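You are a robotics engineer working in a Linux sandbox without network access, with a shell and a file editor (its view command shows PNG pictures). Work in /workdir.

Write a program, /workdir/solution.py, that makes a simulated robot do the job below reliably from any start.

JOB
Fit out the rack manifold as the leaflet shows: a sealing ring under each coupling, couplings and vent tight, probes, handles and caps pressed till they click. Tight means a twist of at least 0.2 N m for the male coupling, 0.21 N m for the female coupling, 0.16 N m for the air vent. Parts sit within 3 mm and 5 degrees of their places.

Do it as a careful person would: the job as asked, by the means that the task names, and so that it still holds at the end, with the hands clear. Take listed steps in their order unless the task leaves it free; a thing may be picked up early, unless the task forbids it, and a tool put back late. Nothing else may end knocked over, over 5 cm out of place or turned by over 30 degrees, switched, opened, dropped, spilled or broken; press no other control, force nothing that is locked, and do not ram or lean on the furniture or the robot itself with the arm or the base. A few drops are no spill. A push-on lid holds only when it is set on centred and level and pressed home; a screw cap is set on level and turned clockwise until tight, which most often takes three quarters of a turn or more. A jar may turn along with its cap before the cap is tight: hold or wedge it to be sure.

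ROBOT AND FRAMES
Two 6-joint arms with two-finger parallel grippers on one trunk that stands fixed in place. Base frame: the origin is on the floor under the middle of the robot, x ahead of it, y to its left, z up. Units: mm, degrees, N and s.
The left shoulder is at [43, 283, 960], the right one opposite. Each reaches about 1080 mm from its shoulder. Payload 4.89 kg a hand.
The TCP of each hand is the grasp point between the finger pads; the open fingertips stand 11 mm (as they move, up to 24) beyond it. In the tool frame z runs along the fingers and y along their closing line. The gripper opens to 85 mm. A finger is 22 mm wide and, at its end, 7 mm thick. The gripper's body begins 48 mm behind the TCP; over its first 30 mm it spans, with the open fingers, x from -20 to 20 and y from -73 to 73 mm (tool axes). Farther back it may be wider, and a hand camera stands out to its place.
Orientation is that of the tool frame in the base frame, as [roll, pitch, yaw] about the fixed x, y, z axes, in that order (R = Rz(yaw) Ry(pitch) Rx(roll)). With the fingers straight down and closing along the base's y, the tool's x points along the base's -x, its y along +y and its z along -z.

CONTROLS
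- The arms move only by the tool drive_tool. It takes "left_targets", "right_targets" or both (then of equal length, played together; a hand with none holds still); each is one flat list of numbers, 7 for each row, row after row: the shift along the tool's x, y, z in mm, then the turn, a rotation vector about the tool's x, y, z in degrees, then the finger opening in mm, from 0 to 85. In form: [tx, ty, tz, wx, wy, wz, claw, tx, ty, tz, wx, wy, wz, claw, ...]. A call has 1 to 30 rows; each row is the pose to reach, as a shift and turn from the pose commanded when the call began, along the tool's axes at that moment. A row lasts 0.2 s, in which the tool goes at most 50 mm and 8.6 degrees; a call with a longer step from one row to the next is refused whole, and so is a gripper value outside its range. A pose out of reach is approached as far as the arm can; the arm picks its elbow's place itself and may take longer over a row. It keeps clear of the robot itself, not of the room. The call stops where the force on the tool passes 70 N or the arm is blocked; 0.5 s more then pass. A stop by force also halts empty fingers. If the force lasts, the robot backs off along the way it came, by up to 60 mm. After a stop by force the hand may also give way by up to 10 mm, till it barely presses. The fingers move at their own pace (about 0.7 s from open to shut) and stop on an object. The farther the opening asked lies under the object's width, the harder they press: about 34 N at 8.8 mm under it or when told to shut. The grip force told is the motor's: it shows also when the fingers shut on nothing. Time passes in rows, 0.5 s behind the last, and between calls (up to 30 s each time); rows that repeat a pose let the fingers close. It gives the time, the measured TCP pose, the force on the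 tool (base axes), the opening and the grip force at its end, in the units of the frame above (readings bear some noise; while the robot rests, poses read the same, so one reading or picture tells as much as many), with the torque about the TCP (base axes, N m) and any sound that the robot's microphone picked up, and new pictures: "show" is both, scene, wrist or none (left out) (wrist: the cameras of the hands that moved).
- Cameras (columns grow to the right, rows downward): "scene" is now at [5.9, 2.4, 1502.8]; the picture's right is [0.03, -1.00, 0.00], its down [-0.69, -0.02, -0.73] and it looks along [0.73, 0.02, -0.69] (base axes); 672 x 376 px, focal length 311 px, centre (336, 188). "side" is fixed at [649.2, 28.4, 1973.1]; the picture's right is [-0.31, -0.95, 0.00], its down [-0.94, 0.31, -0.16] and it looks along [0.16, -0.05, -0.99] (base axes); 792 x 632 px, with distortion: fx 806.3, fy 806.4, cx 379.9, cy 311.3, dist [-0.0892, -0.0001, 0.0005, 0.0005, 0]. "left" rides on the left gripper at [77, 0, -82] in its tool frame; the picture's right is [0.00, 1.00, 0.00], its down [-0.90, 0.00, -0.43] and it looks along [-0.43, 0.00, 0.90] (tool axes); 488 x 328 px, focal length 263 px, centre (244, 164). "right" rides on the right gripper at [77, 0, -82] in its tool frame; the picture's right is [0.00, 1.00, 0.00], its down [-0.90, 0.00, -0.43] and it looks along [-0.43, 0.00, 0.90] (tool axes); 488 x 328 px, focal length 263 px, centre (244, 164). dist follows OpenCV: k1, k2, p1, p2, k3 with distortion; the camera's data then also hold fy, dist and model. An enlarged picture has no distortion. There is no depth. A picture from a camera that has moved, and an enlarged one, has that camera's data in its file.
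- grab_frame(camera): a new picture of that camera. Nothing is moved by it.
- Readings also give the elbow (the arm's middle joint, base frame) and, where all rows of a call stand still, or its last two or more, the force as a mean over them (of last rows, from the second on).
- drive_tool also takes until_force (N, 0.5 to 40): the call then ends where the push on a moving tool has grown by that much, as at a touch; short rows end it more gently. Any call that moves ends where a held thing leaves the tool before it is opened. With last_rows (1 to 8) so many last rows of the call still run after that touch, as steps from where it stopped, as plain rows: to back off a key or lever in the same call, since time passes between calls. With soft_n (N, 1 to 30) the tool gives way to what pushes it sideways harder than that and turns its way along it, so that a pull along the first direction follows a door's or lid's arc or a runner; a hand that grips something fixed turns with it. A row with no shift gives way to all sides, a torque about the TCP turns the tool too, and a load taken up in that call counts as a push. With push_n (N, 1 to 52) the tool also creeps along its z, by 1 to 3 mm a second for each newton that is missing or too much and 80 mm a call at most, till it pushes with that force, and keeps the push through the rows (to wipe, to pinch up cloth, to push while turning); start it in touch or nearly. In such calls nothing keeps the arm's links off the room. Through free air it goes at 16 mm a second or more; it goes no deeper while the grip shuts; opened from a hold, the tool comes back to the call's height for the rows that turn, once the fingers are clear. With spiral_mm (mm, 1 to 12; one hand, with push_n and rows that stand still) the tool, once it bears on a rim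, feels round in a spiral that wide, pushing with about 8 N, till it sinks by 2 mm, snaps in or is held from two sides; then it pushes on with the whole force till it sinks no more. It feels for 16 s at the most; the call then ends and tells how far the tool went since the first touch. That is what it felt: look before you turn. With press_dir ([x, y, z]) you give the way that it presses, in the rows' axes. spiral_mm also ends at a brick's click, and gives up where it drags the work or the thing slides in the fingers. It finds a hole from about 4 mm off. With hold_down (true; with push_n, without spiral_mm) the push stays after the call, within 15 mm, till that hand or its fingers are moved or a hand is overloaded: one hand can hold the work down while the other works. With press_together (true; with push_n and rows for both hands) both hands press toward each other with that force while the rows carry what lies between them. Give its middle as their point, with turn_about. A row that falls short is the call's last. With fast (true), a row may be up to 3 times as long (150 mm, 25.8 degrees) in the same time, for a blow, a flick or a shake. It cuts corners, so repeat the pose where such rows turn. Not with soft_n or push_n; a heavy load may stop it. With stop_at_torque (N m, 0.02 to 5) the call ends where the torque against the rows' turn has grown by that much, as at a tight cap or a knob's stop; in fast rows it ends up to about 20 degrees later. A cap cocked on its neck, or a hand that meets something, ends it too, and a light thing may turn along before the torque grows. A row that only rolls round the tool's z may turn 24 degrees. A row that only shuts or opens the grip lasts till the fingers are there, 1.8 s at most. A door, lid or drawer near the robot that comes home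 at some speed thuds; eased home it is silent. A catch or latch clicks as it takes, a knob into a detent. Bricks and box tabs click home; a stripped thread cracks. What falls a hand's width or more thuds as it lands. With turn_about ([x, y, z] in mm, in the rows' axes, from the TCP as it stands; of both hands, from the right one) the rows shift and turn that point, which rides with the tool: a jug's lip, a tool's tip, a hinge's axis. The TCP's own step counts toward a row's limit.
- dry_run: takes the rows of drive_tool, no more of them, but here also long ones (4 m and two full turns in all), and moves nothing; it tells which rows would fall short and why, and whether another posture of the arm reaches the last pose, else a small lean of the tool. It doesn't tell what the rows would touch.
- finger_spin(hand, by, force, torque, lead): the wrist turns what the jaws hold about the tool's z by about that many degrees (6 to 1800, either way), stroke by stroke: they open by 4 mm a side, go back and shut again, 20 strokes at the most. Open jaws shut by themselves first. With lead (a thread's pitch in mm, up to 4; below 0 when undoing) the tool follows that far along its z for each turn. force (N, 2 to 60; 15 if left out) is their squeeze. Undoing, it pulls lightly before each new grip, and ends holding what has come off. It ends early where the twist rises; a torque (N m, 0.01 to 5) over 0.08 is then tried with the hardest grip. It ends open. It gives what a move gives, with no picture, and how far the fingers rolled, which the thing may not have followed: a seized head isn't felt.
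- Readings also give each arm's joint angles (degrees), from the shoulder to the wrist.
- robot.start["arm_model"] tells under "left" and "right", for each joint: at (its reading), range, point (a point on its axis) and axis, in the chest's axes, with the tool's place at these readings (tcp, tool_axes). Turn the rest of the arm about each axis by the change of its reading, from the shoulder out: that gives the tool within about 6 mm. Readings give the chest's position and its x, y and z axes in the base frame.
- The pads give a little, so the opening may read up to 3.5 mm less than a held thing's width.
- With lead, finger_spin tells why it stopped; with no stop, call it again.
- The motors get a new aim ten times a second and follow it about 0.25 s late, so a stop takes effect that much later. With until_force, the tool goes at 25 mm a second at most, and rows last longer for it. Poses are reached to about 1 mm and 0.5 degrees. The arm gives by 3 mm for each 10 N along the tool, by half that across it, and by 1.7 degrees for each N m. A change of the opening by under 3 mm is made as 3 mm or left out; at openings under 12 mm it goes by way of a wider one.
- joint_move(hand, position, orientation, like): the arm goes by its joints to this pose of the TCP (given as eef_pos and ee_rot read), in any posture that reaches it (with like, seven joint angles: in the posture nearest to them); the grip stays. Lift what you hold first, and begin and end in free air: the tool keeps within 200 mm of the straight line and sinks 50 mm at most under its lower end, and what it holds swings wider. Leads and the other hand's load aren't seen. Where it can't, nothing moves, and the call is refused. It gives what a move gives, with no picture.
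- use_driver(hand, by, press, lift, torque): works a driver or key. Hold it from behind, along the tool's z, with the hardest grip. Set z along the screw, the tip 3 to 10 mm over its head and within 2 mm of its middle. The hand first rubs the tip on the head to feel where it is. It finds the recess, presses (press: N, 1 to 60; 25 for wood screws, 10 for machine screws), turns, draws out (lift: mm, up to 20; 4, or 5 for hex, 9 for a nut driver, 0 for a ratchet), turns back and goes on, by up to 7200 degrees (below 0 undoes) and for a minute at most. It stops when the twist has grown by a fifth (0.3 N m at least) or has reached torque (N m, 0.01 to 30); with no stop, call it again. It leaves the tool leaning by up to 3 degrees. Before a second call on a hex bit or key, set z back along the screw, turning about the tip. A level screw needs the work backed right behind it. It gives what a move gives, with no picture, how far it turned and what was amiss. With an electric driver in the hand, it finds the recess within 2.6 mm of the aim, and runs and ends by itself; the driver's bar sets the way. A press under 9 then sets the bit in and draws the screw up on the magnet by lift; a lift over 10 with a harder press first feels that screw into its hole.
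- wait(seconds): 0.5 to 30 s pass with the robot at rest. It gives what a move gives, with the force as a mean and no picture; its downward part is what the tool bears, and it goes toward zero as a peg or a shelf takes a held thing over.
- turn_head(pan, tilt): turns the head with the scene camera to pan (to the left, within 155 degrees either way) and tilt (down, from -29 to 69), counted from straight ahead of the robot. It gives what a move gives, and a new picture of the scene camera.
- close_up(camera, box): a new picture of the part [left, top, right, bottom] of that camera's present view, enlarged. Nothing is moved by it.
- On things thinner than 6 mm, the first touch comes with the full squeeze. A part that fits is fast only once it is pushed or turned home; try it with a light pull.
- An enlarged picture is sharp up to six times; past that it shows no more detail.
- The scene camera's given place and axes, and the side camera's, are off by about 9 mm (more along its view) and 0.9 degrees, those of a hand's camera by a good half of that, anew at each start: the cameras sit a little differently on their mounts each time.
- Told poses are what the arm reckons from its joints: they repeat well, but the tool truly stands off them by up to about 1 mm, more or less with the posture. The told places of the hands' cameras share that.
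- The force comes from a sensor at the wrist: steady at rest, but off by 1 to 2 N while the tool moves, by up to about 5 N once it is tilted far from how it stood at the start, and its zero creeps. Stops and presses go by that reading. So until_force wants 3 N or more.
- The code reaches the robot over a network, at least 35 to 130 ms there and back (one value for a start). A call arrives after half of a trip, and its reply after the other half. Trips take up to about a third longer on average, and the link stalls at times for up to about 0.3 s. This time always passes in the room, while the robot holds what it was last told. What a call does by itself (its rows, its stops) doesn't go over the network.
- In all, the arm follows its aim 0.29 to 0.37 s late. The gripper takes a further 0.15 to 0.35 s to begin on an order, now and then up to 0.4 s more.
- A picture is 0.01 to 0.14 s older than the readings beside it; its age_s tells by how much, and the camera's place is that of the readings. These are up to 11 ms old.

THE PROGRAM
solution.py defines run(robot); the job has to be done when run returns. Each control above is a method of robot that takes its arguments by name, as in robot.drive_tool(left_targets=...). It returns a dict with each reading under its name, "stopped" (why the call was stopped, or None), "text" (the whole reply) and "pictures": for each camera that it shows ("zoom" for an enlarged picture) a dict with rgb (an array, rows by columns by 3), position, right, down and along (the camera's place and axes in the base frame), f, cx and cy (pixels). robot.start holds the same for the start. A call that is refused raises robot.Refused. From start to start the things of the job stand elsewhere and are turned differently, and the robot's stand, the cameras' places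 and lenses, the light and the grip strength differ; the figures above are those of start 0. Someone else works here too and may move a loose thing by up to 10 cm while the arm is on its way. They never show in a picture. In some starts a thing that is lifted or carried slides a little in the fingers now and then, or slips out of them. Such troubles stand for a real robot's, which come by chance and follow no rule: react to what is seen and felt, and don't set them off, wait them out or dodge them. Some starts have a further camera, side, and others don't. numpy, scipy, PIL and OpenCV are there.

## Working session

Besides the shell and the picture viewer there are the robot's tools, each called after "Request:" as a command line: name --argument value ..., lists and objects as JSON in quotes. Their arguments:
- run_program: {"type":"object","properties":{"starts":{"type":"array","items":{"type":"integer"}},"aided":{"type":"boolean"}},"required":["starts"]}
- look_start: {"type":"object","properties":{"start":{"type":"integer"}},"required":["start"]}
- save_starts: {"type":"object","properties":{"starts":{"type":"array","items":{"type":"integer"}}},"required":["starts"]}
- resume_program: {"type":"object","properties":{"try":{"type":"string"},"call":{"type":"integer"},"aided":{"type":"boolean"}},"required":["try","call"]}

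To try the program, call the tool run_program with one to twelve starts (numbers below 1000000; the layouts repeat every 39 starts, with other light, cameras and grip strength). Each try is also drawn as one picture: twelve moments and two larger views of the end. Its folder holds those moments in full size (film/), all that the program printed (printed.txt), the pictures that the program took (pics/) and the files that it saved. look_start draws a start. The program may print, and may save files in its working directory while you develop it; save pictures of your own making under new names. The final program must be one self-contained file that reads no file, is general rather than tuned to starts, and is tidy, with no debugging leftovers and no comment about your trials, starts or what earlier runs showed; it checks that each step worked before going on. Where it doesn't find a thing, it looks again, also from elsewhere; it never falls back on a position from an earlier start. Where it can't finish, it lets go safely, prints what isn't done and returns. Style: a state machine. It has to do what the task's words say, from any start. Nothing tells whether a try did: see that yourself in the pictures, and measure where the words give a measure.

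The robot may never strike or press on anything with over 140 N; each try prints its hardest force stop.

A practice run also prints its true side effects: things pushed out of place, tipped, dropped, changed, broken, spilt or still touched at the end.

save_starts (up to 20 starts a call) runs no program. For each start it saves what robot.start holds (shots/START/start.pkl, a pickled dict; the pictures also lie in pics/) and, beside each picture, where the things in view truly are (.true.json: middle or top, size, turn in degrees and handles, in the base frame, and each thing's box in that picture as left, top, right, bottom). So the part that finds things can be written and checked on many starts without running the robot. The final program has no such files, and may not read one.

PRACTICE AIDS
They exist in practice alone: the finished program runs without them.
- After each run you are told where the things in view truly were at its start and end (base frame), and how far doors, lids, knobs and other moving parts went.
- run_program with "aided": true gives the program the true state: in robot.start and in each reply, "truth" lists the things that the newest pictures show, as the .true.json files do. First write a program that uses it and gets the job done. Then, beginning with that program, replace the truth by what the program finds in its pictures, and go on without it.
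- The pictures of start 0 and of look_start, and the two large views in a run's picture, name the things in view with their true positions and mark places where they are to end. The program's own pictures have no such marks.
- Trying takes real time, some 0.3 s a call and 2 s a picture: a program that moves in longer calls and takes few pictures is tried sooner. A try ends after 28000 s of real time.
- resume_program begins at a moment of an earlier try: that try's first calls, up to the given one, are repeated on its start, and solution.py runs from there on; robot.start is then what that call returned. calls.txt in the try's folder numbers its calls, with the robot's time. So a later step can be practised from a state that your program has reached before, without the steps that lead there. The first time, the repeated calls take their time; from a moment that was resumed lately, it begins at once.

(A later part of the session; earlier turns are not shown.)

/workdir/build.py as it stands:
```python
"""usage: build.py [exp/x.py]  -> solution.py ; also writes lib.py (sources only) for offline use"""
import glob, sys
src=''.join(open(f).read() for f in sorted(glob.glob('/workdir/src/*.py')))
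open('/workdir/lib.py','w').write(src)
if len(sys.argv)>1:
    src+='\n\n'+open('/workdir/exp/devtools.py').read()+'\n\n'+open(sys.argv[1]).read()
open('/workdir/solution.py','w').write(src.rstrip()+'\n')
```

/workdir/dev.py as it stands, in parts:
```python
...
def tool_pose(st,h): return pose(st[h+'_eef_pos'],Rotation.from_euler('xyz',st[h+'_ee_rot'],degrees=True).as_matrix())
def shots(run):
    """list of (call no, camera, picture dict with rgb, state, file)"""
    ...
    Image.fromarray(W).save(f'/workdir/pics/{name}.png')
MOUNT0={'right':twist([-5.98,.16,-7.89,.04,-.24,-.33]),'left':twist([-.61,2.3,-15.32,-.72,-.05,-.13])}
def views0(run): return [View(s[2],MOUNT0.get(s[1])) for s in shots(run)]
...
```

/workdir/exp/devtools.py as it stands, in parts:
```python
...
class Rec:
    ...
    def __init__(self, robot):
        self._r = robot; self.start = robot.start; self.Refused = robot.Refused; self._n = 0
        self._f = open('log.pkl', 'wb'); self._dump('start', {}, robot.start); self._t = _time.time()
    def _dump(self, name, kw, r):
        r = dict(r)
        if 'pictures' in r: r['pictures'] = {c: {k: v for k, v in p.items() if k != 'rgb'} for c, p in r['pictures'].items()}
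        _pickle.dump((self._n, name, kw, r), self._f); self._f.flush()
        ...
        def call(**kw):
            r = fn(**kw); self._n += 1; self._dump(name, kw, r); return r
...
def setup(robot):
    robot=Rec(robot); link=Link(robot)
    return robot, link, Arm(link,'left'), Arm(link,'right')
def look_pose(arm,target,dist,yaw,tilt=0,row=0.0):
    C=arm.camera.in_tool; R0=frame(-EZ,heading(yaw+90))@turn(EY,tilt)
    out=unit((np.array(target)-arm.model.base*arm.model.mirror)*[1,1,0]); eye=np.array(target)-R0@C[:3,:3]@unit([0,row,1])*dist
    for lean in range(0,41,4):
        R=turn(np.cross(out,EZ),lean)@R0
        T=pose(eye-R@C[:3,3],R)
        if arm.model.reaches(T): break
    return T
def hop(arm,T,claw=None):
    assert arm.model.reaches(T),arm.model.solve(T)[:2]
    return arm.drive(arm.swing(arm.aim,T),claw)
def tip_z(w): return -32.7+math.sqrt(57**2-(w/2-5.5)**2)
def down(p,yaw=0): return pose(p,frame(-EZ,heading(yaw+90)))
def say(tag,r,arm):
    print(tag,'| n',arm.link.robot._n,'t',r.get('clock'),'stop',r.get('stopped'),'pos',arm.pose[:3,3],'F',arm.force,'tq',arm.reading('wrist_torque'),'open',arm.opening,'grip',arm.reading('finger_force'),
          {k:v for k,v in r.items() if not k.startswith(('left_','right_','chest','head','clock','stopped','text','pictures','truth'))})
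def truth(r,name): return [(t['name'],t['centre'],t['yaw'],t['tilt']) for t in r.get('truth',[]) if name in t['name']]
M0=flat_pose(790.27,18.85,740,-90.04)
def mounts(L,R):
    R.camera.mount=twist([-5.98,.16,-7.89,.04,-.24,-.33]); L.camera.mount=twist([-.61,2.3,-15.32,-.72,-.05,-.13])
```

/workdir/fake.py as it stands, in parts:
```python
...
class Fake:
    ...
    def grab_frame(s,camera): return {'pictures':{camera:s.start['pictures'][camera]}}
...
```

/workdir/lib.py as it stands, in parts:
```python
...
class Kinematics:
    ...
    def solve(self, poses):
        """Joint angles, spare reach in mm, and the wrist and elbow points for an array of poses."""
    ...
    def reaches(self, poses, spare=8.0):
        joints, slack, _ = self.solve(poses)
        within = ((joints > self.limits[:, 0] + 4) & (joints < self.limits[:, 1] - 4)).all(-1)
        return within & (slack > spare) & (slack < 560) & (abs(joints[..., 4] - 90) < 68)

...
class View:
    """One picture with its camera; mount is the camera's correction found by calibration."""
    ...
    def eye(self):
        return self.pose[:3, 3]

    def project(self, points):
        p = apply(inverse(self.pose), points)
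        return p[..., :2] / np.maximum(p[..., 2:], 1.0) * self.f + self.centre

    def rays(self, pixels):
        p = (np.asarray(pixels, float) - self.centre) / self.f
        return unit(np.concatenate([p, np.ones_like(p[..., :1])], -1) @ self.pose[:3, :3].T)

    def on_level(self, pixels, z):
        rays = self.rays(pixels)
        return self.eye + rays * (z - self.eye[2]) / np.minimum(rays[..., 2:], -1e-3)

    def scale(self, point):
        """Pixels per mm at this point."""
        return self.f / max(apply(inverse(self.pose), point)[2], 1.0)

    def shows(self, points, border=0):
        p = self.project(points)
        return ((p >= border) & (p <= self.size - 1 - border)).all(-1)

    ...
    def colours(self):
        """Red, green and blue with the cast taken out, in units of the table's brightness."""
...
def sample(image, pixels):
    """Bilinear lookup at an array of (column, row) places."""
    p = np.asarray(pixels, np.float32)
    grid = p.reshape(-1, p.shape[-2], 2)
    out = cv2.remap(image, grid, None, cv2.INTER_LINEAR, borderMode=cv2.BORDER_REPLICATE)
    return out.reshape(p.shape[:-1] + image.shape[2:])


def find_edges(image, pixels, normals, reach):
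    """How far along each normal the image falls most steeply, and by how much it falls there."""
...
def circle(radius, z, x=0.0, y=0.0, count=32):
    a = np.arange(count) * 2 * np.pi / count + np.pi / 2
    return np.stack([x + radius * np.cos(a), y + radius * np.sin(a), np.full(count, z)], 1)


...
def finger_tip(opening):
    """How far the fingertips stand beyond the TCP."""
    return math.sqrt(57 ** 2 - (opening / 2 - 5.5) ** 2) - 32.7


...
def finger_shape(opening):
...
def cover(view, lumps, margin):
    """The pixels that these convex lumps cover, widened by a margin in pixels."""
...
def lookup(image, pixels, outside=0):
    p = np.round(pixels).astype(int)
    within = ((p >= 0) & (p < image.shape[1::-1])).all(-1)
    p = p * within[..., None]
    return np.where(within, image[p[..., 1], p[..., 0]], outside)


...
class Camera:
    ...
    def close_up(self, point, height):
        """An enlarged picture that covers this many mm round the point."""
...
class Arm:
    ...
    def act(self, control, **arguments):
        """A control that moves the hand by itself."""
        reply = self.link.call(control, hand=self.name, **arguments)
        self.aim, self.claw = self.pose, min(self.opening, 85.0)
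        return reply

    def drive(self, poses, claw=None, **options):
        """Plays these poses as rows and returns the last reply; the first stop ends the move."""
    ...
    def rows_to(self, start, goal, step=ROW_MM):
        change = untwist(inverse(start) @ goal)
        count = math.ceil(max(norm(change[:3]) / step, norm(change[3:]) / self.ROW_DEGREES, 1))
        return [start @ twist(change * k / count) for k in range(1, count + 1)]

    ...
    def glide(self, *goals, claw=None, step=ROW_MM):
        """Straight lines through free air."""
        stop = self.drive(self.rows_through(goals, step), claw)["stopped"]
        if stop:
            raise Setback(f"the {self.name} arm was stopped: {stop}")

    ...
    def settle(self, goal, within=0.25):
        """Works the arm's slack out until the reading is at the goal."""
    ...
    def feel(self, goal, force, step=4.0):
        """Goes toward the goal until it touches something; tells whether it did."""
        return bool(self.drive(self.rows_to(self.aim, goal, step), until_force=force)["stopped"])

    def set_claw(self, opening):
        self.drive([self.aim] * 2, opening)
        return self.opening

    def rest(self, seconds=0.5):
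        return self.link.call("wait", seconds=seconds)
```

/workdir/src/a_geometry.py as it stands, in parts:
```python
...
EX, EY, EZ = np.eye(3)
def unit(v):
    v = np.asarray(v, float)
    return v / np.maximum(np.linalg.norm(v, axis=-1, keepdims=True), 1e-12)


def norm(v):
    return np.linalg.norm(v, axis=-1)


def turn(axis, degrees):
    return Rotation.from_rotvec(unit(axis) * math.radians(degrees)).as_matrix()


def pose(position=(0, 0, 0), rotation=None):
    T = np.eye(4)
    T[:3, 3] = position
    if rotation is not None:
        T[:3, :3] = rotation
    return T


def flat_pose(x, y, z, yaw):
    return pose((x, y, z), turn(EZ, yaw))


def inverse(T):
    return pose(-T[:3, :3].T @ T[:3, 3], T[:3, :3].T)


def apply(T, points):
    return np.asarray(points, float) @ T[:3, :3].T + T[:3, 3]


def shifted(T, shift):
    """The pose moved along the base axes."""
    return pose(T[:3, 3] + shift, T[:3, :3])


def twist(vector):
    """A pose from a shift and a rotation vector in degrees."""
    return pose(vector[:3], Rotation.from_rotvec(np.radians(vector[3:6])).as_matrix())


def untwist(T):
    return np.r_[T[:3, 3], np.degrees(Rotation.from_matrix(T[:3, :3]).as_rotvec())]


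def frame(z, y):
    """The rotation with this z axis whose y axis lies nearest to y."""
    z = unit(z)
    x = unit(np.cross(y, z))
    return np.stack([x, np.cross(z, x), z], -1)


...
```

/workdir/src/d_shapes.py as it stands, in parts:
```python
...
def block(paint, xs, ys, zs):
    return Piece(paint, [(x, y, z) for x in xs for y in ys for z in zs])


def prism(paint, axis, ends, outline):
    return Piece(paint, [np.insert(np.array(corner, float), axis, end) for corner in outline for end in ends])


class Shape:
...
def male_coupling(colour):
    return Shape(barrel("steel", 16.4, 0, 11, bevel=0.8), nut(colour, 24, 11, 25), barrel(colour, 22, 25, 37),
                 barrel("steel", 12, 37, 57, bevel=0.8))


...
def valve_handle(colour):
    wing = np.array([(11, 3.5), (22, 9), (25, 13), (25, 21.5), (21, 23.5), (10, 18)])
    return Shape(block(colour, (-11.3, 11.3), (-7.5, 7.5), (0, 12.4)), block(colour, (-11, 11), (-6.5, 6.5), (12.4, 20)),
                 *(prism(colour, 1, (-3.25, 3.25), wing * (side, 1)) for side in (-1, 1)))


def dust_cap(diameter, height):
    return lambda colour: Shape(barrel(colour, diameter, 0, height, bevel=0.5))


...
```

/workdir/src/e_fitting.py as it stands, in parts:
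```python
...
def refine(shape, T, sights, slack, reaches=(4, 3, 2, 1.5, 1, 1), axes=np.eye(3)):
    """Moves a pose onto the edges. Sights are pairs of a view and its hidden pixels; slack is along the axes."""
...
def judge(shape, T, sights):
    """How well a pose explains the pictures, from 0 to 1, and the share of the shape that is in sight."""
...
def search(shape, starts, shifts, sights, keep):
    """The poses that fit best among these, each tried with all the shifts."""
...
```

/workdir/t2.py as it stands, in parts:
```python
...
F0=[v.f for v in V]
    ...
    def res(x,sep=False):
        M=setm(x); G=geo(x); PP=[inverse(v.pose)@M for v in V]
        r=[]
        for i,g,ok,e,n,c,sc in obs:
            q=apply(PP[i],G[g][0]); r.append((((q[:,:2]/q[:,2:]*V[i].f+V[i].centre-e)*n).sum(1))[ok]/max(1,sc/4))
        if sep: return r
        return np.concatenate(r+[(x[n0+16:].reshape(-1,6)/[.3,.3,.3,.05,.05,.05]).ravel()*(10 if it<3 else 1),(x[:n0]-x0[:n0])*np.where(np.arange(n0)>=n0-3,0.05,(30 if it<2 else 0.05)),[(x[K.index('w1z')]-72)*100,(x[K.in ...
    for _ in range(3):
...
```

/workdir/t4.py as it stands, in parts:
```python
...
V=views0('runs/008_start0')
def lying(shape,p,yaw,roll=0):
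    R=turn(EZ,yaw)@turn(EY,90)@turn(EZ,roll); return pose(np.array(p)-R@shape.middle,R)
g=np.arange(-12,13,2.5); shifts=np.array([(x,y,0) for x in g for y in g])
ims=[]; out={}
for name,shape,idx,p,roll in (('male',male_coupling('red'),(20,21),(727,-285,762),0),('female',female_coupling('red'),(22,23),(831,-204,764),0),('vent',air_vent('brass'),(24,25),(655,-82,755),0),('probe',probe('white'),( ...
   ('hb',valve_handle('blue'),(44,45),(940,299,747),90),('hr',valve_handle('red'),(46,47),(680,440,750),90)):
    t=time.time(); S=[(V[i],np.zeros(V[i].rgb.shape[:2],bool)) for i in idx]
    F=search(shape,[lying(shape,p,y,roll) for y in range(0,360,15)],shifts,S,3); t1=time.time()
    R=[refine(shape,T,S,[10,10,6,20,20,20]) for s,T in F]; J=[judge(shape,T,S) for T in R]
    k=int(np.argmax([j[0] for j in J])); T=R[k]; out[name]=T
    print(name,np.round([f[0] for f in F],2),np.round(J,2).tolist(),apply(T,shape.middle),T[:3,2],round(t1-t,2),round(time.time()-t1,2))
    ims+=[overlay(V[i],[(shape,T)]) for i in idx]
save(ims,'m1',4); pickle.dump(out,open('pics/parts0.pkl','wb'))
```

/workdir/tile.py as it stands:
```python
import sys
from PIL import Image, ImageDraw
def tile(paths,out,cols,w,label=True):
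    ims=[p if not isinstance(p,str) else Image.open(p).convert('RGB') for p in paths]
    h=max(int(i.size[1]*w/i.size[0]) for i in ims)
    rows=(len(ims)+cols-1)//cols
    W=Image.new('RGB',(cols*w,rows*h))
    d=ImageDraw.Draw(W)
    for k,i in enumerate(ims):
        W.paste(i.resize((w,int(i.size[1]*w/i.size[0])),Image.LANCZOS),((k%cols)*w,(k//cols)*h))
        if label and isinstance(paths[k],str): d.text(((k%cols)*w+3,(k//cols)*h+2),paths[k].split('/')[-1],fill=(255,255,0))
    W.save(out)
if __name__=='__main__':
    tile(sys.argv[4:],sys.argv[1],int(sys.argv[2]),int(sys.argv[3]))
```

View /workdir/pics/m1.png

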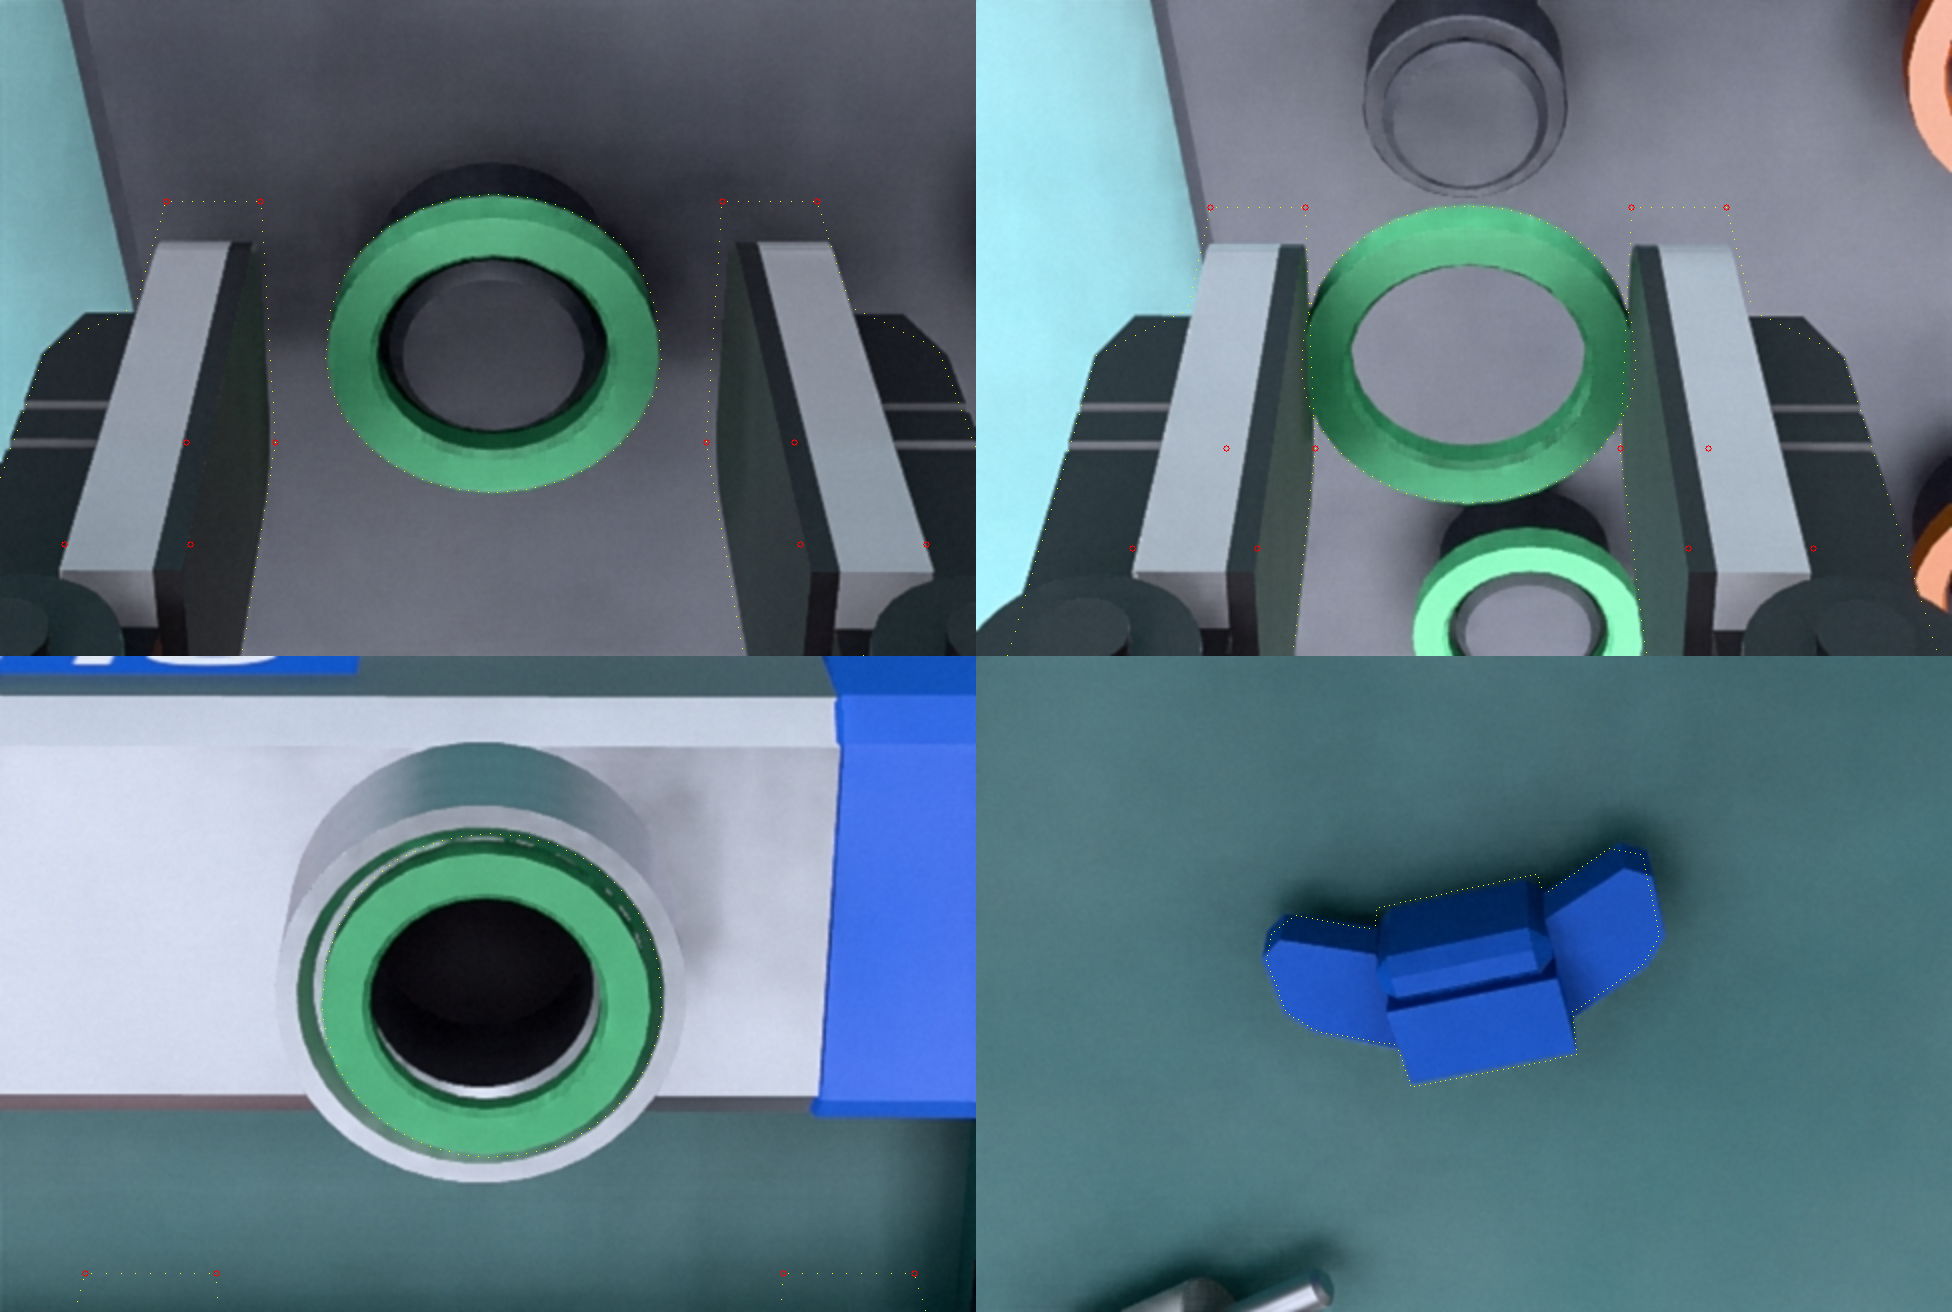

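```bash
cd /workdir && cat > t7.py <<'EOF'
from dev import *
S8=shots('runs/008_start0'); S9=shots('runs/009_start0'); S7=shots('runs/007_start0')
print([(i,s[1],round(s[2]['f']),s[3][s[1]+'_opening'] if s[1] in('left','right') else 0) for i,s in enumerate(S7)][20:])
def fing(w,p):
    t=finger_tip(w)+p['dt']; G=[]; k=np.linspace(0.12,0.88,10)[:,None]
    for s in (1,-1):
        y0,y1=s*(w/2+p['y0']),s*(w/2+p['y1']); X=p['x']; L=p['L']
        for a,b in (((X,y0,t),(X,y1,t)),((X,y0,t-L),(X,y1,t-L)),((X,y0,t),(X,y0,t-L)),((X,y1,t),(X,y1,t-L))):
            a,b=np.array(a),np.array(b); G.append((a+k*(b-a),unit(b-a)))
    return G
p0=dict(dt=0,y0=1.7,y1=7,x=11,L=37.5)
for hand,items,m0 in (('left',[S9[i] for i in (0,1,2,6,8,14,20,21)]+[S8[i] for i in (32,34,36,38,40)],[-.6,.3,-11.5,-.73,-.05,-.13]),('right',[s for s in S7[21:] if s[1]=='right']+[S8[i] for i in (0,2,4,6,8)],[-5.98,.16,-7.89,.04,-.24,-.33])):
  for free in (0,1):
    V=[View(s[2]) for s in items]; F0=[v.f for v in V]; T=[tool_pose(s[3],hand) for s in items]; W=[s[3][hand+'_opening'] for s in items]
    x=np.r_[m0,0,list(p0.values())]; x0=x.copy()
    def setm(x):
        for v,f in zip(V,F0): v.mount=twist(x[:6]); v.f=f*(1+x[6]/100)
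        return dict(zip(p0,x[7:]))
    for reach in (1.2,1,.7,.5,.5,.4):
        p=setm(x); obs=[]
        for i,v in enumerate(V):
            for g,(P,d) in enumerate(fing(W[i],p)):
                Q=apply(T[i],P); px=v.project(Q); t=unit(v.project(apply(T[i],P+0.1*d))-px); n=t[:,::-1]*(1,-1)
                off,st=find_edges(v.colours,px,n,max(1.5,reach*v.scale(Q[0]))); ok=v.shows(Q,4)&(st>0.1)
                if ok.any(): obs.append((i,g,ok,px+n*off[:,None],n))
        def res(x):
            p=setm(x); G=[fing(w,p) for w in W]
            return np.r_[np.concatenate([((V[i].project(apply(T[i],G[i][g][0]))-e)*n).sum(1)[ok]/V[i].scale(T[i][:3,3]) for i,g,ok,e,n in obs]),(x-x0)*[.01,.01,.01,30,30,30,0.01 if free else 30,30,.1,.1,30,.1]]
        x=least_squares(res,x,loss='soft_l1',f_scale=0.1).x
    print(hand,free,x,np.median(abs(res(x))).round(3),len(res(x)))
EOF
python3 t7.py; sed -i 's/x\[n0-3\]\*100,x\[n0-2\]\*100/x[n0-3]*0.1,x[n0-2]*0.1/' t2.py; python3 t2.py | tail -3
```

```text
[(20, 'right', 562, 85.1), (21, 'right', 263, 85.1), (22, 'right', 263, 60.3), (23, 'right', 263, 40.3), (24, 'right', 263, 20.4), (25, 'right', 263, 0.0), (26, 'side', 1554, 0), (27, 'side', 1554, 0), (28, 'side', 1554, 0), (29, 'side', 1554, 0), (30, 'side', 1554, 0), (31, 'side', 1554, 0)]
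left 0 [-0.75  0.19 -7.82 -0.73 -0.05 -0.14  0.    0.    1.36  6.43 11.   33.6 ] 0.156 1023
left 1 [-0.75  0.2  -8.6  -0.73 -0.05 -0.14  0.78  0.    1.34  6.41 11.   33.65] 0.151 1023
right 0 [-6.74 -0.67 -3.53  0.04 -0.24 -0.45  0.    0.    1.2   6.29 11.   33.75] 0.146 728
right 1 [-6.68 -0.48 -7.52  0.04 -0.24 -0.44  4.36  0.    1.04  6.09 11.   34.01] 0.165 741
16 2376 0.171 [ -5.64  -0.44  -7.66  -0.    -0.31  -0.32  -1.41   0.82 -15.21  -0.78   0.14  -0.01 790.32  18.88 741.37 -90.05]
{'xm': -26.74, 'xf': 37.96, 'xw': 87.85, 'xv': 142.78, 'y': 42.14, 'b0': -72.91, 'b1': -54.76, 'bz': 50.48, 'm0r': 8.88, 'm0z': 61.05, 'm1r': 9.54, 'm1z': 63.34, 'm2r': 13.76, 'm2z': 64.6, 'm3r': 15.42, 'm3z': 64.59, 'f0r': 10.99, 'f0z': 60.97, 'f1r': 11.59, 'f1z': 63.78, 'f2r': 15.82, 'f2z': 65.8, 'f3r': 17.62, 'f3z': 64.59, 'w1r': 4.63, 'w1z': 72.0, 'w3r': 8.0, 'w3z': 71.98, 'v1r': 7.85, 'v1z': 61.9, 'v3r': 12.0, 'v3z': 61.87, 'fr': 0.54, 'fl': 1.53, 'k1': 0.0}
[0.33 0.21 0.08 0.02 0.03 0.01]
```

```bash
cd /workdir && cat > t8.py <<'EOF'
from dev import *
S9=shots('runs/009_start0'); M=flat_pose(790.27,18.85,740,-90.04); ims=[]
for mount,ff in ((MOUNT0['left'],1),(twist([-1.41,.82,-15.21,-.78,.14,-.01]),1.0153),(twist([-.75,.19,-7.8,-.73,-.05,-.14]),1)):
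  for i,y in ((15,-42.2),(16,-42.2),(17,-42.2),(21,42.2),(22,42.2),(23,42.2)):
    v=View(S9[i][2],mount); v.f*=ff; T=tool_pose(S9[i][3],'left'); c0=apply(M,[38.35,y,66.6]); w=S9[i][3]['left_opening']
    hid=cover(v,[apply(T,p.corners) for p in finger_shape(w).pieces],6)
    U=circle(1,0,count=72); P=np.vstack([U*16,U*17.67]); N=np.vstack([U,U])
    L=cv2.GaussianBlur(v.colours.mean(2),(0,0),1.2); G=cv2.GaussianBlur(np.minimum(np.hypot(cv2.Sobel(L,5,1,0),cv2.Sobel(L,5,0,1)),0.5),(0,0),1.2)*~hid
    ray=unit(c0-v.eye); best=max(((sample(G,v.project(c0+ray*d+P+[a,b,0])[None]).sum(),d,a,b) for d in np.arange(-8,9,2) for a in np.arange(-3,3,.3) for b in np.arange(-1.5,1.6,.3)))
    c=c0+ray*best[1]+[best[2],best[3],0]
    for reach in (.5,.4,.3):
        px=v.project(c+P); t=unit(v.project(c+P+0.1*np.cross(EZ,N))-px); n=t[:,::-1]*(1,-1)
        off,st=find_edges(v.colours,px,n,reach*v.scale(c)); ok=(st>0.08)&~lookup(hid,px,True); e=px+n*off[:,None]
        r=least_squares(lambda c:((v.project(c+P)-e)*n).sum(1)[ok],c,loss='soft_l1',f_scale=.5); c=r.x
    print(i,round(norm(c-v.eye)),'err',c-c0,'on level',v.on_level(v.project(c),806.6)-c0,np.median(abs(r.fun)).round(2))
  print()
EOF
python3 t8.py
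```

```text
15 146 err [-0.53 -0.59  3.96] on level [ 2.1  -0.58  0.  ] 0.13
16 141 err [-0.67 -0.68  4.03] on level [ 2.12 -0.66  0.  ] 0.14
17 194 err [-0.25 -0.75  3.55] on level [ 1.4  -0.74  0.  ] 0.13
21 146 err [-0.88 -0.78  3.74] on level [ 1.58 -0.78  0.  ] 0.12
22 141 err [-1.03 -0.6   3.98] on level [ 1.7 -0.6  0. ] 0.11
23 194 err [-0.72 -0.5   3.61] on level [ 0.94 -0.49  0.  ] 0.14

15 148 err [-0.69 -0.92  1.29] on level [ 0.16 -0.91  0.  ] 0.15
16 152 err [ 3.09 -1.05 -6.02] on level [-1.01 -1.09  0.  ] 0.72
17 197 err [-0.07 -0.88  0.3 ] on level [ 0.07 -0.87  0.  ] 0.18
21 148 err [-1.05 -1.13  1.08] on level [-0.34 -1.12  0.  ] 0.13
22 143 err [-1.23 -0.97  1.36] on level [-0.29 -0.96  0.  ] 0.12
23 197 err [-0.54 -0.63  0.37] on level [-0.37 -0.62  0.  ] 0.18

15 146 err [ 0.86 -0.69 -3.75] on level [-1.63 -0.71  0.  ] 0.15
16 141 err [ 0.7  -0.78 -3.67] on level [-1.84 -0.79  0.  ] 0.17
17 194 err [ 1.12 -0.86 -4.12] on level [-0.79 -0.87  0.  ] 0.13
21 146 err [ 0.48 -0.9  -3.92] on level [-2.1 -0.9  0. ] 0.11
22 141 err [ 0.38 -0.69 -3.77] on level [-2.2  -0.69  0.  ] 0.14
23 194 err [ 0.66 -0.62 -4.06] on level [-1.21 -0.63  0.  ] 0.14
```

```bash
cd /workdir && cat > t8.py <<'EOF'
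from dev import *
for run,pairs in (('runs/008_start0',[(0,1),(2,3),(4,5),(6,7),(8,9),(32,33),(34,35),(36,37),(38,39),(40,41)]),('runs/007_start0',[(0,1),(0,2),(3,4),(3,5),(6,7),(6,8)])):
  S=shots(run)
  for a,b in pairs:
    A,B=View(S[a][2]),View(S[b][2])
    px=np.stack(np.meshgrid(np.arange(488),np.arange(328)),-1).astype(float)
    W=sample(A.rgb.mean(2).astype('f4'),A.project(B.eye+B.rays(px)*1000)); Z=cv2.GaussianBlur(B.rgb.mean(2).astype('f4'),(0,0),B.f/A.f*0.6)
    H=np.eye(2,3,dtype='f4'); cc,H=cv2.findTransformECC(Z,W,H,cv2.MOTION_AFFINE)
    c=np.array([244,164.]); sh=(H[:,:2]@c+H[:,2]-c)*A.f/B.f
    print(S[a][1],a,b,'zoom',round(B.f/A.f,2),'centre in full',A.project(B.eye+B.rays(c)*1000).round(),'scale',(np.diag(H)*100-100).round(2),'shift px',sh.round(2),round(cc,3),'told diff',untwist(inverse(A.told)@B.told).round(2),B.centre)
print(S[0][2].keys()); print(open('runs/008_start0/pics/000_left.json').read())
EOF
python3 t8.py
```

```text
right 0 1 zoom 2.78 centre in full [243.  68.] scale [-0.04 -0.07] shift px [-0.13  0.06] 0.992 told diff [-0.31 -0.    0.21  0.02  0.03  0.01] [245.3 428.1]
right 2 3 zoom 1.7 centre in full [244. 155.] scale [-0.17 -0.15] shift px [ 0.09 -0.08] 0.996 told diff [ 0.    0.    0.22 -0.    0.02  0.07] [242.9 179.2]
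right 4 5 zoom 2.02 centre in full [248.  81.] scale [0.01 0.05] shift px [-0.05 -0.07] 0.996 told diff [ 0.    0.    0.   -0.01  0.   -0.02] [234.8 330.9]
right 6 7 zoom 1.49 centre in full [275. 110.] scale [0.01 0.03] shift px [ 0.02 -0.02] 0.998 told diff [ 0.13  0.1  -0.07 -0.01 -0.02  0.03] [197.7 243.6]
right 8 9 zoom 1.7 centre in full [344. 181.] scale [ 0.02 -0.04] shift px [-0.09  0.02] 0.996 told diff [-0.1   0.09  0.04  0.    0.01 -0.02] [ 72.8 134.6]
left 32 33 zoom 2.82 centre in full [234.  85.] scale [ 0.   -0.26] shift px [0.08 0.03] 0.993 told diff [-0.1   0.05  0.13  0.01 -0.01 -0.02] [270.6 385.3]
left 34 35 zoom 1.7 centre in full [244. 154.] scale [-0.   -0.03] shift px [-0.05  0.05] 0.996 told diff [ 0.   -0.04  0.09  0.01 -0.   -0.02] [243.  179.9]
left 36 37 zoom 2.02 centre in full [240.  81.] scale [0.03 0.08] shift px [0.04 0.03] 0.996 told diff [ 0.    0.    0.   -0.   -0.01  0.03] [252.  331.1]
left 38 39 zoom 1.52 centre in full [246. 118.] scale [0.02 0.04] shift px [-0.15 -0.07] 0.997 told diff [-0.09 -0.03 -0.01 -0.01  0.02 -0.03] [240.7 234.1]
left 40 41 zoom 1.7 centre in full [167. 181.] scale [-0.01 -0.01] shift px [0.06 0.02] 0.994 told diff [-0.    0.04 -0.09 -0.01 -0.01  0.03] [373.9 134.8]
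right 0 1 zoom 2.12 centre in full [337. 122.] scale [0.18 0.03] shift px [-0.24  0.02] 0.993 told diff [-0.4   0.09 -0.18 -0.02  0.05  0.03] [ 45.8 252.6]
right 0 2 zoom 2.13 centre in full [211. 122.] scale [0.07 0.05] shift px [-0.43  0.09] 0.994 told diff [-0.5   0.13 -0.05 -0.01  0.06  0.03] [314.2 252.8]
right 3 4 zoom 2.15 centre in full [335. 119.] scale [0.05 0.06] shift px [-0.1  -0.27] 0.991 told diff [-0.1  -0.14 -0.14  0.02 -0.   -0.01] [ 47.1 258.7]
right 3 5 zoom 2.15 centre in full [210. 120.] scale [0.19 0.23] shift px [-0.2  -0.35] 0.99 told diff [-0.1  -0.21 -0.35  0.03 -0.   -0.02] [315.4 257.5]
right 6 7 zoom 2.4 centre in full [262. 190.] scale [-0.   -0.11] shift px [-0.02  0.03] 0.994 told diff [ 0.    0.    0.    0.    0.01 -0.  ] [199.3  99.4]
right 6 8 zoom 1.99 centre in full [219.  82.] scale [-0.02  0.01] shift px [ 0.02 -0.02] 0.996 told diff [ 0.    0.    0.    0.    0.01 -0.  ] [292.  325.9]
dict_keys(['position', 'right', 'down', 'along', 'f', 'cx', 'cy', 'age_s', 'rgb'])
{"position": [493.4, 220.9, 1103.6], "right": [0.0021, 1.0, 0.0002], "down": [0.9018, -0.0019, 0.4321], "along": [0.4321, -0.0007, -0.9018], "f": 263.3, "cx": 244.0, "cy": 164.0, "age_s": 0.047}
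```

```bash
cd /workdir
python3 - <<'EOF'
p='/workdir/src/d_shapes.py'; s=open(p).read()
a=s.index('    wing = np.array'); b=s.index('def dust_cap')
s=s[:a]+'''    wing = np.array([(10, 2.2), (22.2, 8.8), (25, 12.8), (25, 21), (22.5, 23.2), (10, 17.8)])
    crown = [(side * y, z) for y, z in ((6.7, 12.4), (6.7, 18.2), (5, 20)) for side in (-1, 1)]
    return Shape(block(colour, (-11.3, 11.3), (-7.5, 7.5), (0, 12.4)), prism(colour, 0, (-10.5, 10.5), crown),
                 *(prism(colour, 1, (-3.7, 3.7), wing * (side, 1)) for side in (-1, 1)))


'''+s[b:]
open(p,'w').write(s)
for p in ('/workdir/exp/devtools.py','/workdir/dev.py'):
    s=open(p).read().replace("[-.61,2.3,-15.32,-.72,-.05,-.13]","[-1.2,.3,-11.5,-.72,-.05,-.13]")
    open(p,'w').write(s)
p='/workdir/exp/devtools.py'; s=open(p).read()
s=s.replace('''        self._r = robot; self.start = robot.start;''','''        self._r = robot; self.start = dict(robot.start)
        if 'arm_model' not in self.start or len(self.start.get('pictures',{}))<3:
            self.start['arm_model']=_pickle.load(open('/workdir/shots/0/start.pkl','rb'))['arm_model']
            self.start['pictures']={c:robot.grab_frame(camera=c)['pictures'][c] for c in ('scene','left','right')}
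            self.start.update({k:v for k,v in robot.wait(seconds=0.5).items() if k!='pictures'})
        pass;''').replace("self._dump('start', {}, robot.start)","self._dump('start', {}, self.start)")
s+='''
def lying(shape,p,yaw,roll=0):
    R=turn(EZ,yaw)@turn(EY,90)@turn(EZ,roll); return pose(np.array(p)-R@shape.middle,R)
def locate(arm,shape,p,up=False,roll=0):
    p=np.array(p,float); S=[]
    for dy in (-50,50):
        hop(arm,look_pose(arm,p+[0,dy,0],215,0,0,-0.2)); arm.rest(); v=arm.camera.close_up(p,110); S.append((v,np.zeros(v.rgb.shape[:2],bool)))
    g=np.arange(-20,21,2.5); shifts=np.array([(x,y,0) for x in g for y in g])
    starts=[pose(p-shape.middle*[0,0,1],turn(EZ,y)) for y in range(0,180,15)] if up else [lying(shape,p,y,roll) for y in range(0,360,15)]
    R=[refine(shape,T,S,[10,10,6]+([.3,.3,30] if up else [20,20,20])) for s,T in search(shape,starts,shifts,S,4)]; J=[judge(shape,T,S)[0] for T in R]
    T=R[int(np.argmax(J))]; print('located',apply(T,shape.middle),T[:3,2],np.round(J,2)); return T
def back(T,d): return T@pose((0,0,-d))
'''
open(p,'w').write(s)
EOF
cat > exp/e4.py <<'EOF'
def ring(L,x,y,d,mx,my,sq=2):
    tz=tip_z(d)
    hop(L,down((x,y,840)),d+10); L.settle(down((x,y,759.3+tz)))
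    r=L.drive([L.aim]*2,d-sq); say('grip',r,L)
    L.glide(down((x,y,800+tz)),step=10)
    p=apply(M0,[mx,my,66.6]); L.glide(down((x,y,850+tz)),down(p+[0,0,30+tz])); L.settle(down(p+[0,0,0.6+tz]))
    L.camera.close_up(p,50); r=L.drive([L.aim]*2,d+5); L.glide(down(p+[0,0,60+tz])); L.camera.close_up(p,50)
def stand(A,shape,T,s,w,spot,tilt=45,floor=740):
    a=T[:3,2]; G=apply(T,[0,0,s]); ah=unit(a*[1,1,0]); d=-math.sin(math.radians(tilt))*ah-math.cos(math.radians(tilt))*EZ
    R=frame(d,np.cross(EZ,ah))
    if R[2,0]<0: R=R@turn(EZ,180)
    depth=(G[2]-floor-1.5-11*math.sin(math.radians(tilt)))/math.cos(math.radians(tilt))
    grip=pose(G-d*(tip_z(w)-depth),R); print('depth',depth,'reach',A.model.solve(grip)[:2])
    hop(A,shifted(back(grip,30),[0,0,60]),w+14); A.glide(back(grip,30)); print('feel',A.feel(grip,6)); A.settle(grip)
    r=A.drive([A.aim]*2,w-10); say('grip',r,A); A.camera.close_up(G,80)
    A.glide(shifted(grip,[0,0,110])); held=inverse(grip)@T
    best=None
    for yaw in range(0,360,15):
        P=pose(spot,turn(EZ,yaw))@inverse(held)
        if A.model.reaches(P):
            c=abs(A.model.solve(P)[0]-A.model.solve(grip)[0]).sum()+3*max(0,900-A.model.solve(P)[2][:,2].min())
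            if best is None or c<best[0]: best=c,P
    P=best[1]; hop(A,shifted(P,[0,0,110])); A.glide(shifted(P,[0,0,8])); A.camera.close_up(apply(A.pose,apply(held,shape.middle)),80)
    r=A.drive(A.rows_to(A.aim,shifted(P,[0,0,-4]),1.5),until_force=4); say('touch',r,A); print('sink',A.pose[2,3]-P[2,3])
    A.set_claw(w+16); A.glide(back(A.aim,50),shifted(back(A.aim,50),[0,0,70]))
def screw(A,shape,T,tipz,w,port,torque,squeeze=25):
    grip=down(T[:3,3]*[1,1,0]+[0,0,740+tipz+tip_z(w)])
    hop(A,shifted(grip,[0,0,60]),w+12); A.settle(grip); r=A.drive([A.aim]*2,w-10); say('grip',r,A)
    A.camera.close_up(apply(A.pose,[0,0,20]),80)
    p=apply(M0,port); off=tipz+tip_z(w)
    A.glide(shifted(grip,[0,0,150]),down(p+[0,0,off+85])); A.glide(down(p+[0,0,off+35])); A.camera.close_up(p,60)
    A.settle(down(p+[0,0,off+5])); A.camera.close_up(p,60)
    r=A.drive(A.rows_to(A.aim,down(p+[0,0,off-15]),1.5),until_force=6); say('insert',r,A); print('bottom over lip',A.pose[2,3]-off-p[2]); A.camera.close_up(p,60)
    for k in range(4):
        r=A.act('finger_spin',by=1500,force=squeeze,torque=torque,lead=1.5); say('spin',r,A); print(r['text'].split('left_eef')[0]); print('bottom over lip',A.pose[2,3]-off-p[2])
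        A.camera.close_up(p,60)
        if 'twist' in r['text'] or 'tight' in r['text']: break
    A.set_claw(w+14); A.glide(shifted(A.aim,[0,0,70])); r=A.link.call('grab_frame',camera=A.name); print(truth(r,'coupling'))
def run(robot):
    robot,link,L,R=setup(robot); mounts(L,R)
    ring(L,695,326,29,38.35,-42.2,2); ring(L,756,333,29,38.35,42.2,5)
    hop(L,down((400,600,1000)))
    sh=male_coupling('blue'); T=locate(R,sh,(915,-64,752))
    spot=np.array([560,-150,740.])
    stand(R,sh,T,31,22,spot,30)
    T=locate(R,sh,spot+[0,0,28.5],True)
    screw(R,sh,T,26.5,22,(-26.6,-42.2,66.6),0.3)
EOF
python3 build.py exp/e4.py; sed -n 60,66p runs/009_start0/calls.txt | cut -c1-150
```

```text
60 61.6 s close_up
61 63.1 s drive_tool
62 64.3 s drive_tool
63 64.4 s close_up
64 67.0 s drive_tool
65 67.9 s drive_tool
66 68.9 s drive_tool
```

Request:
resume_program --try "runs/009_start0" --call 63 --aided true

```text
start 0: the program ran to its end; ended at 198 s after 105 calls; force stops 0; side effects: none; picture: runs/010_start0/film.png
truly, at the start (base frame, mm): rack manifold middle [790.0, 17.0, 777.0], turned -90.0 degrees; small sealing ring middle [701.0, 271.0, 761.0], turned -84.0 degrees; large sealing ring middle [695.0, 326.0, 761.0], turned -84.0 degrees; small sealing ring middle [763.0, 278.0, 761.0], turned -84.0 degrees; large sealing ring middle [756.0, 333.0, 761.0], turned -84.0 degrees; male coupling middle [915.0, -64.0, 752.0], turned 124.0 degrees; small dust cap middle [615.0, -246.0, 750.0], turned 22.0 degrees; female coupling middle [842.0, -290.0, 764.0], turned -27.0 degrees; large dust cap middle [976.0, -380.0, 747.0], turned 54.0 degrees; temperature probe middle [937.0, 214.0, 749.0], turned -119.0 degrees; valve handle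 middle [940.0, 299.0, 747.0], turned -136.0 degrees; male coupling middle [727.0, -285.0, 762.0], turned 163.0 degrees; small dust cap middle [940.0, -131.0, 750.0], turned 136.0 degrees; female coupling middle [831.0, -204.0, 764.0], turned -111.0 degrees; large dust cap middle [925.0, -236.0, 747.0], turned -154.0 degrees; temperature probe middle [821.0, 268.0, 759.0], turned 171.0 degrees
truly, at the end (base frame, mm): rack manifold middle [784.0, 18.0, 777.0], turned -93.0 degrees; small sealing ring middle [743.0, 49.0, 806.0], turned -86.0 degrees; large sealing ring middle [740.0, -16.0, 806.0], turned -84.0 degrees; small sealing ring middle [827.0, 44.0, 806.0], turned -85.0 degrees; large sealing ring middle [824.0, -21.0, 806.0], turned -86.0 degrees; male coupling middle [538.0, -122.0, 752.0], turned 78.0 degrees; small dust cap middle [615.0, -246.0, 750.0], turned 22.0 degrees; female coupling middle [863.0, -306.0, 765.0], turned 57.0 degrees; large dust cap middle [976.0, -380.0, 747.0], turned 54.0 degrees; temperature probe middle [937.0, 214.0, 749.0], turned -119.0 degrees; valve handle middle [940.0, 299.0, 747.0], turned -136.0 degrees; male coupling middle [746.0, -292.0, 762.0], turned 160.0 degrees; small dust cap middle [940.0, -131.0, 750.0], turned 136.0 degrees; female coupling middle [856.0, -218.0, 765.0], turned -25.0 degrees; large dust cap middle [925.0, -236.0, 747.0], turned -154.0 degrees; temperature probe middle [821.0, 268.0, 759.0], turned 79.0 degrees
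6 -0.1  0.8] tq [ 0.02 -0.11  0.  ] open 28.5 grip 19.8 {"left joints allow a turn about the tool's z of": [170.0, -170.0]}
located [914.63 -62.56 751.82] [-0.57  0.82 -0.01] [0.72 0.72 0.35 0.43]
depth 5.524540848412722 reach (array([  22.45,   78.1 ,   24.03,  109.06,  119.26, -103.98]), np.float64(17.867852787938546))
feel False
grip | n 54 t 140.6 stop None pos [907.2 -52.6 766.6] F [ 0.6 -0.7  4.7] tq [-0.17  0.14  0.03] open 27.8 grip 33.8 {"right joints allow a turn about the tool's z of": [280.0, -70.0]}
touch | n 60 t 148.6 stop stopped in row 4 (right hand): the force on the tool changed by as much as was asked; the commanded pose now lies on the row's line, as far along as the tool got pos [ 576.1 -154.8  784.7] F [ 0.4 -0.2  2.4] tq [ 0.03 -0.2  -0.09] open 24.1 grip 33.6 {"right joints allow a turn about the tool's z of": [340.0, 0.0]}
sink 4.672194789171272
located [ 539.79 -127.24  774.02] [ 0. -0.  1.] [0.15 0.14 0.19 0.16]
grip | n 77 t 171.3 stop None pos [ 539.9 -127.8  790.1] F [0.2 0.6 0.4] tq [-0.08  0.03  0.  ] open 11.5 grip 0.1 {"right joints allow a turn about the tool's z of": [150.0, -190.0]}
insert | n 89 t 184.9 stop None pos [748.2  45.  841.9] F [ 0.1 -0.6  0.5] tq [0.07 0.02 0.02] open 11.5 grip 0.1 {"right joints allow a turn about the tool's z of": [150.0, -200.0]}
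bottom over lip -15.234028589551144
spin | n 91 t 187.8 stop the jaws are shut, and hold nothing pos [748.2  45.1 842.1] F [ 0.5 -0.7  0.9] tq [0.09 0.09 0.01] open 0.0 grip 27.5 {'fingers rolled': 0.0, 'strokes': 0}
clock: 187.8

bottom over lip -15.034028589551099
spin | n 93 t 190.2 stop the jaws are shut, and hold nothing pos [748.2  45.1 842.1] F [ 0.8 -0.6  0.8] tq [0.06 0.13 0.02] open 0.0 grip 27.4 {'fingers rolled': 0.0, 'strokes': 0}
clock: 190.2

bottom over lip -15.034028589551099
spin | n 95 t 192.6 stop the jaws are shut, and hold nothing pos [748.2  45.1 842.1] F [ 0.4 -0.5  0.8] tq [0.06 0.08 0.01] open 0.0 grip 27.1 {'fingers rolled': 0.0, 'strokes': 0}
clock: 192.6

bottom over lip -15.034028589551099
spin | n 97 t 194.9 stop the jaws are shut, and hold nothing pos [748.2  45.1 842.1] F [ 0.2 -0.6  0.7] tq [0.07 0.05 0.01] open 0.0 grip 27.6 {'fingers rolled': 0.0, 'strokes': 0}
clock: 194.9

bottom over lip -15.034028589551099
[('male coupling', [538.0, -122.0, 752.0], 78.0, 92), ('female coupling', [863.0, -306.0, 765.0], 57.0, 90), ('male coupling', [746.0, -292.0, 762.0], 160.0, 92), ('female coupling', [856.0, -218.0, 765.0], -25.0, 90)]
```

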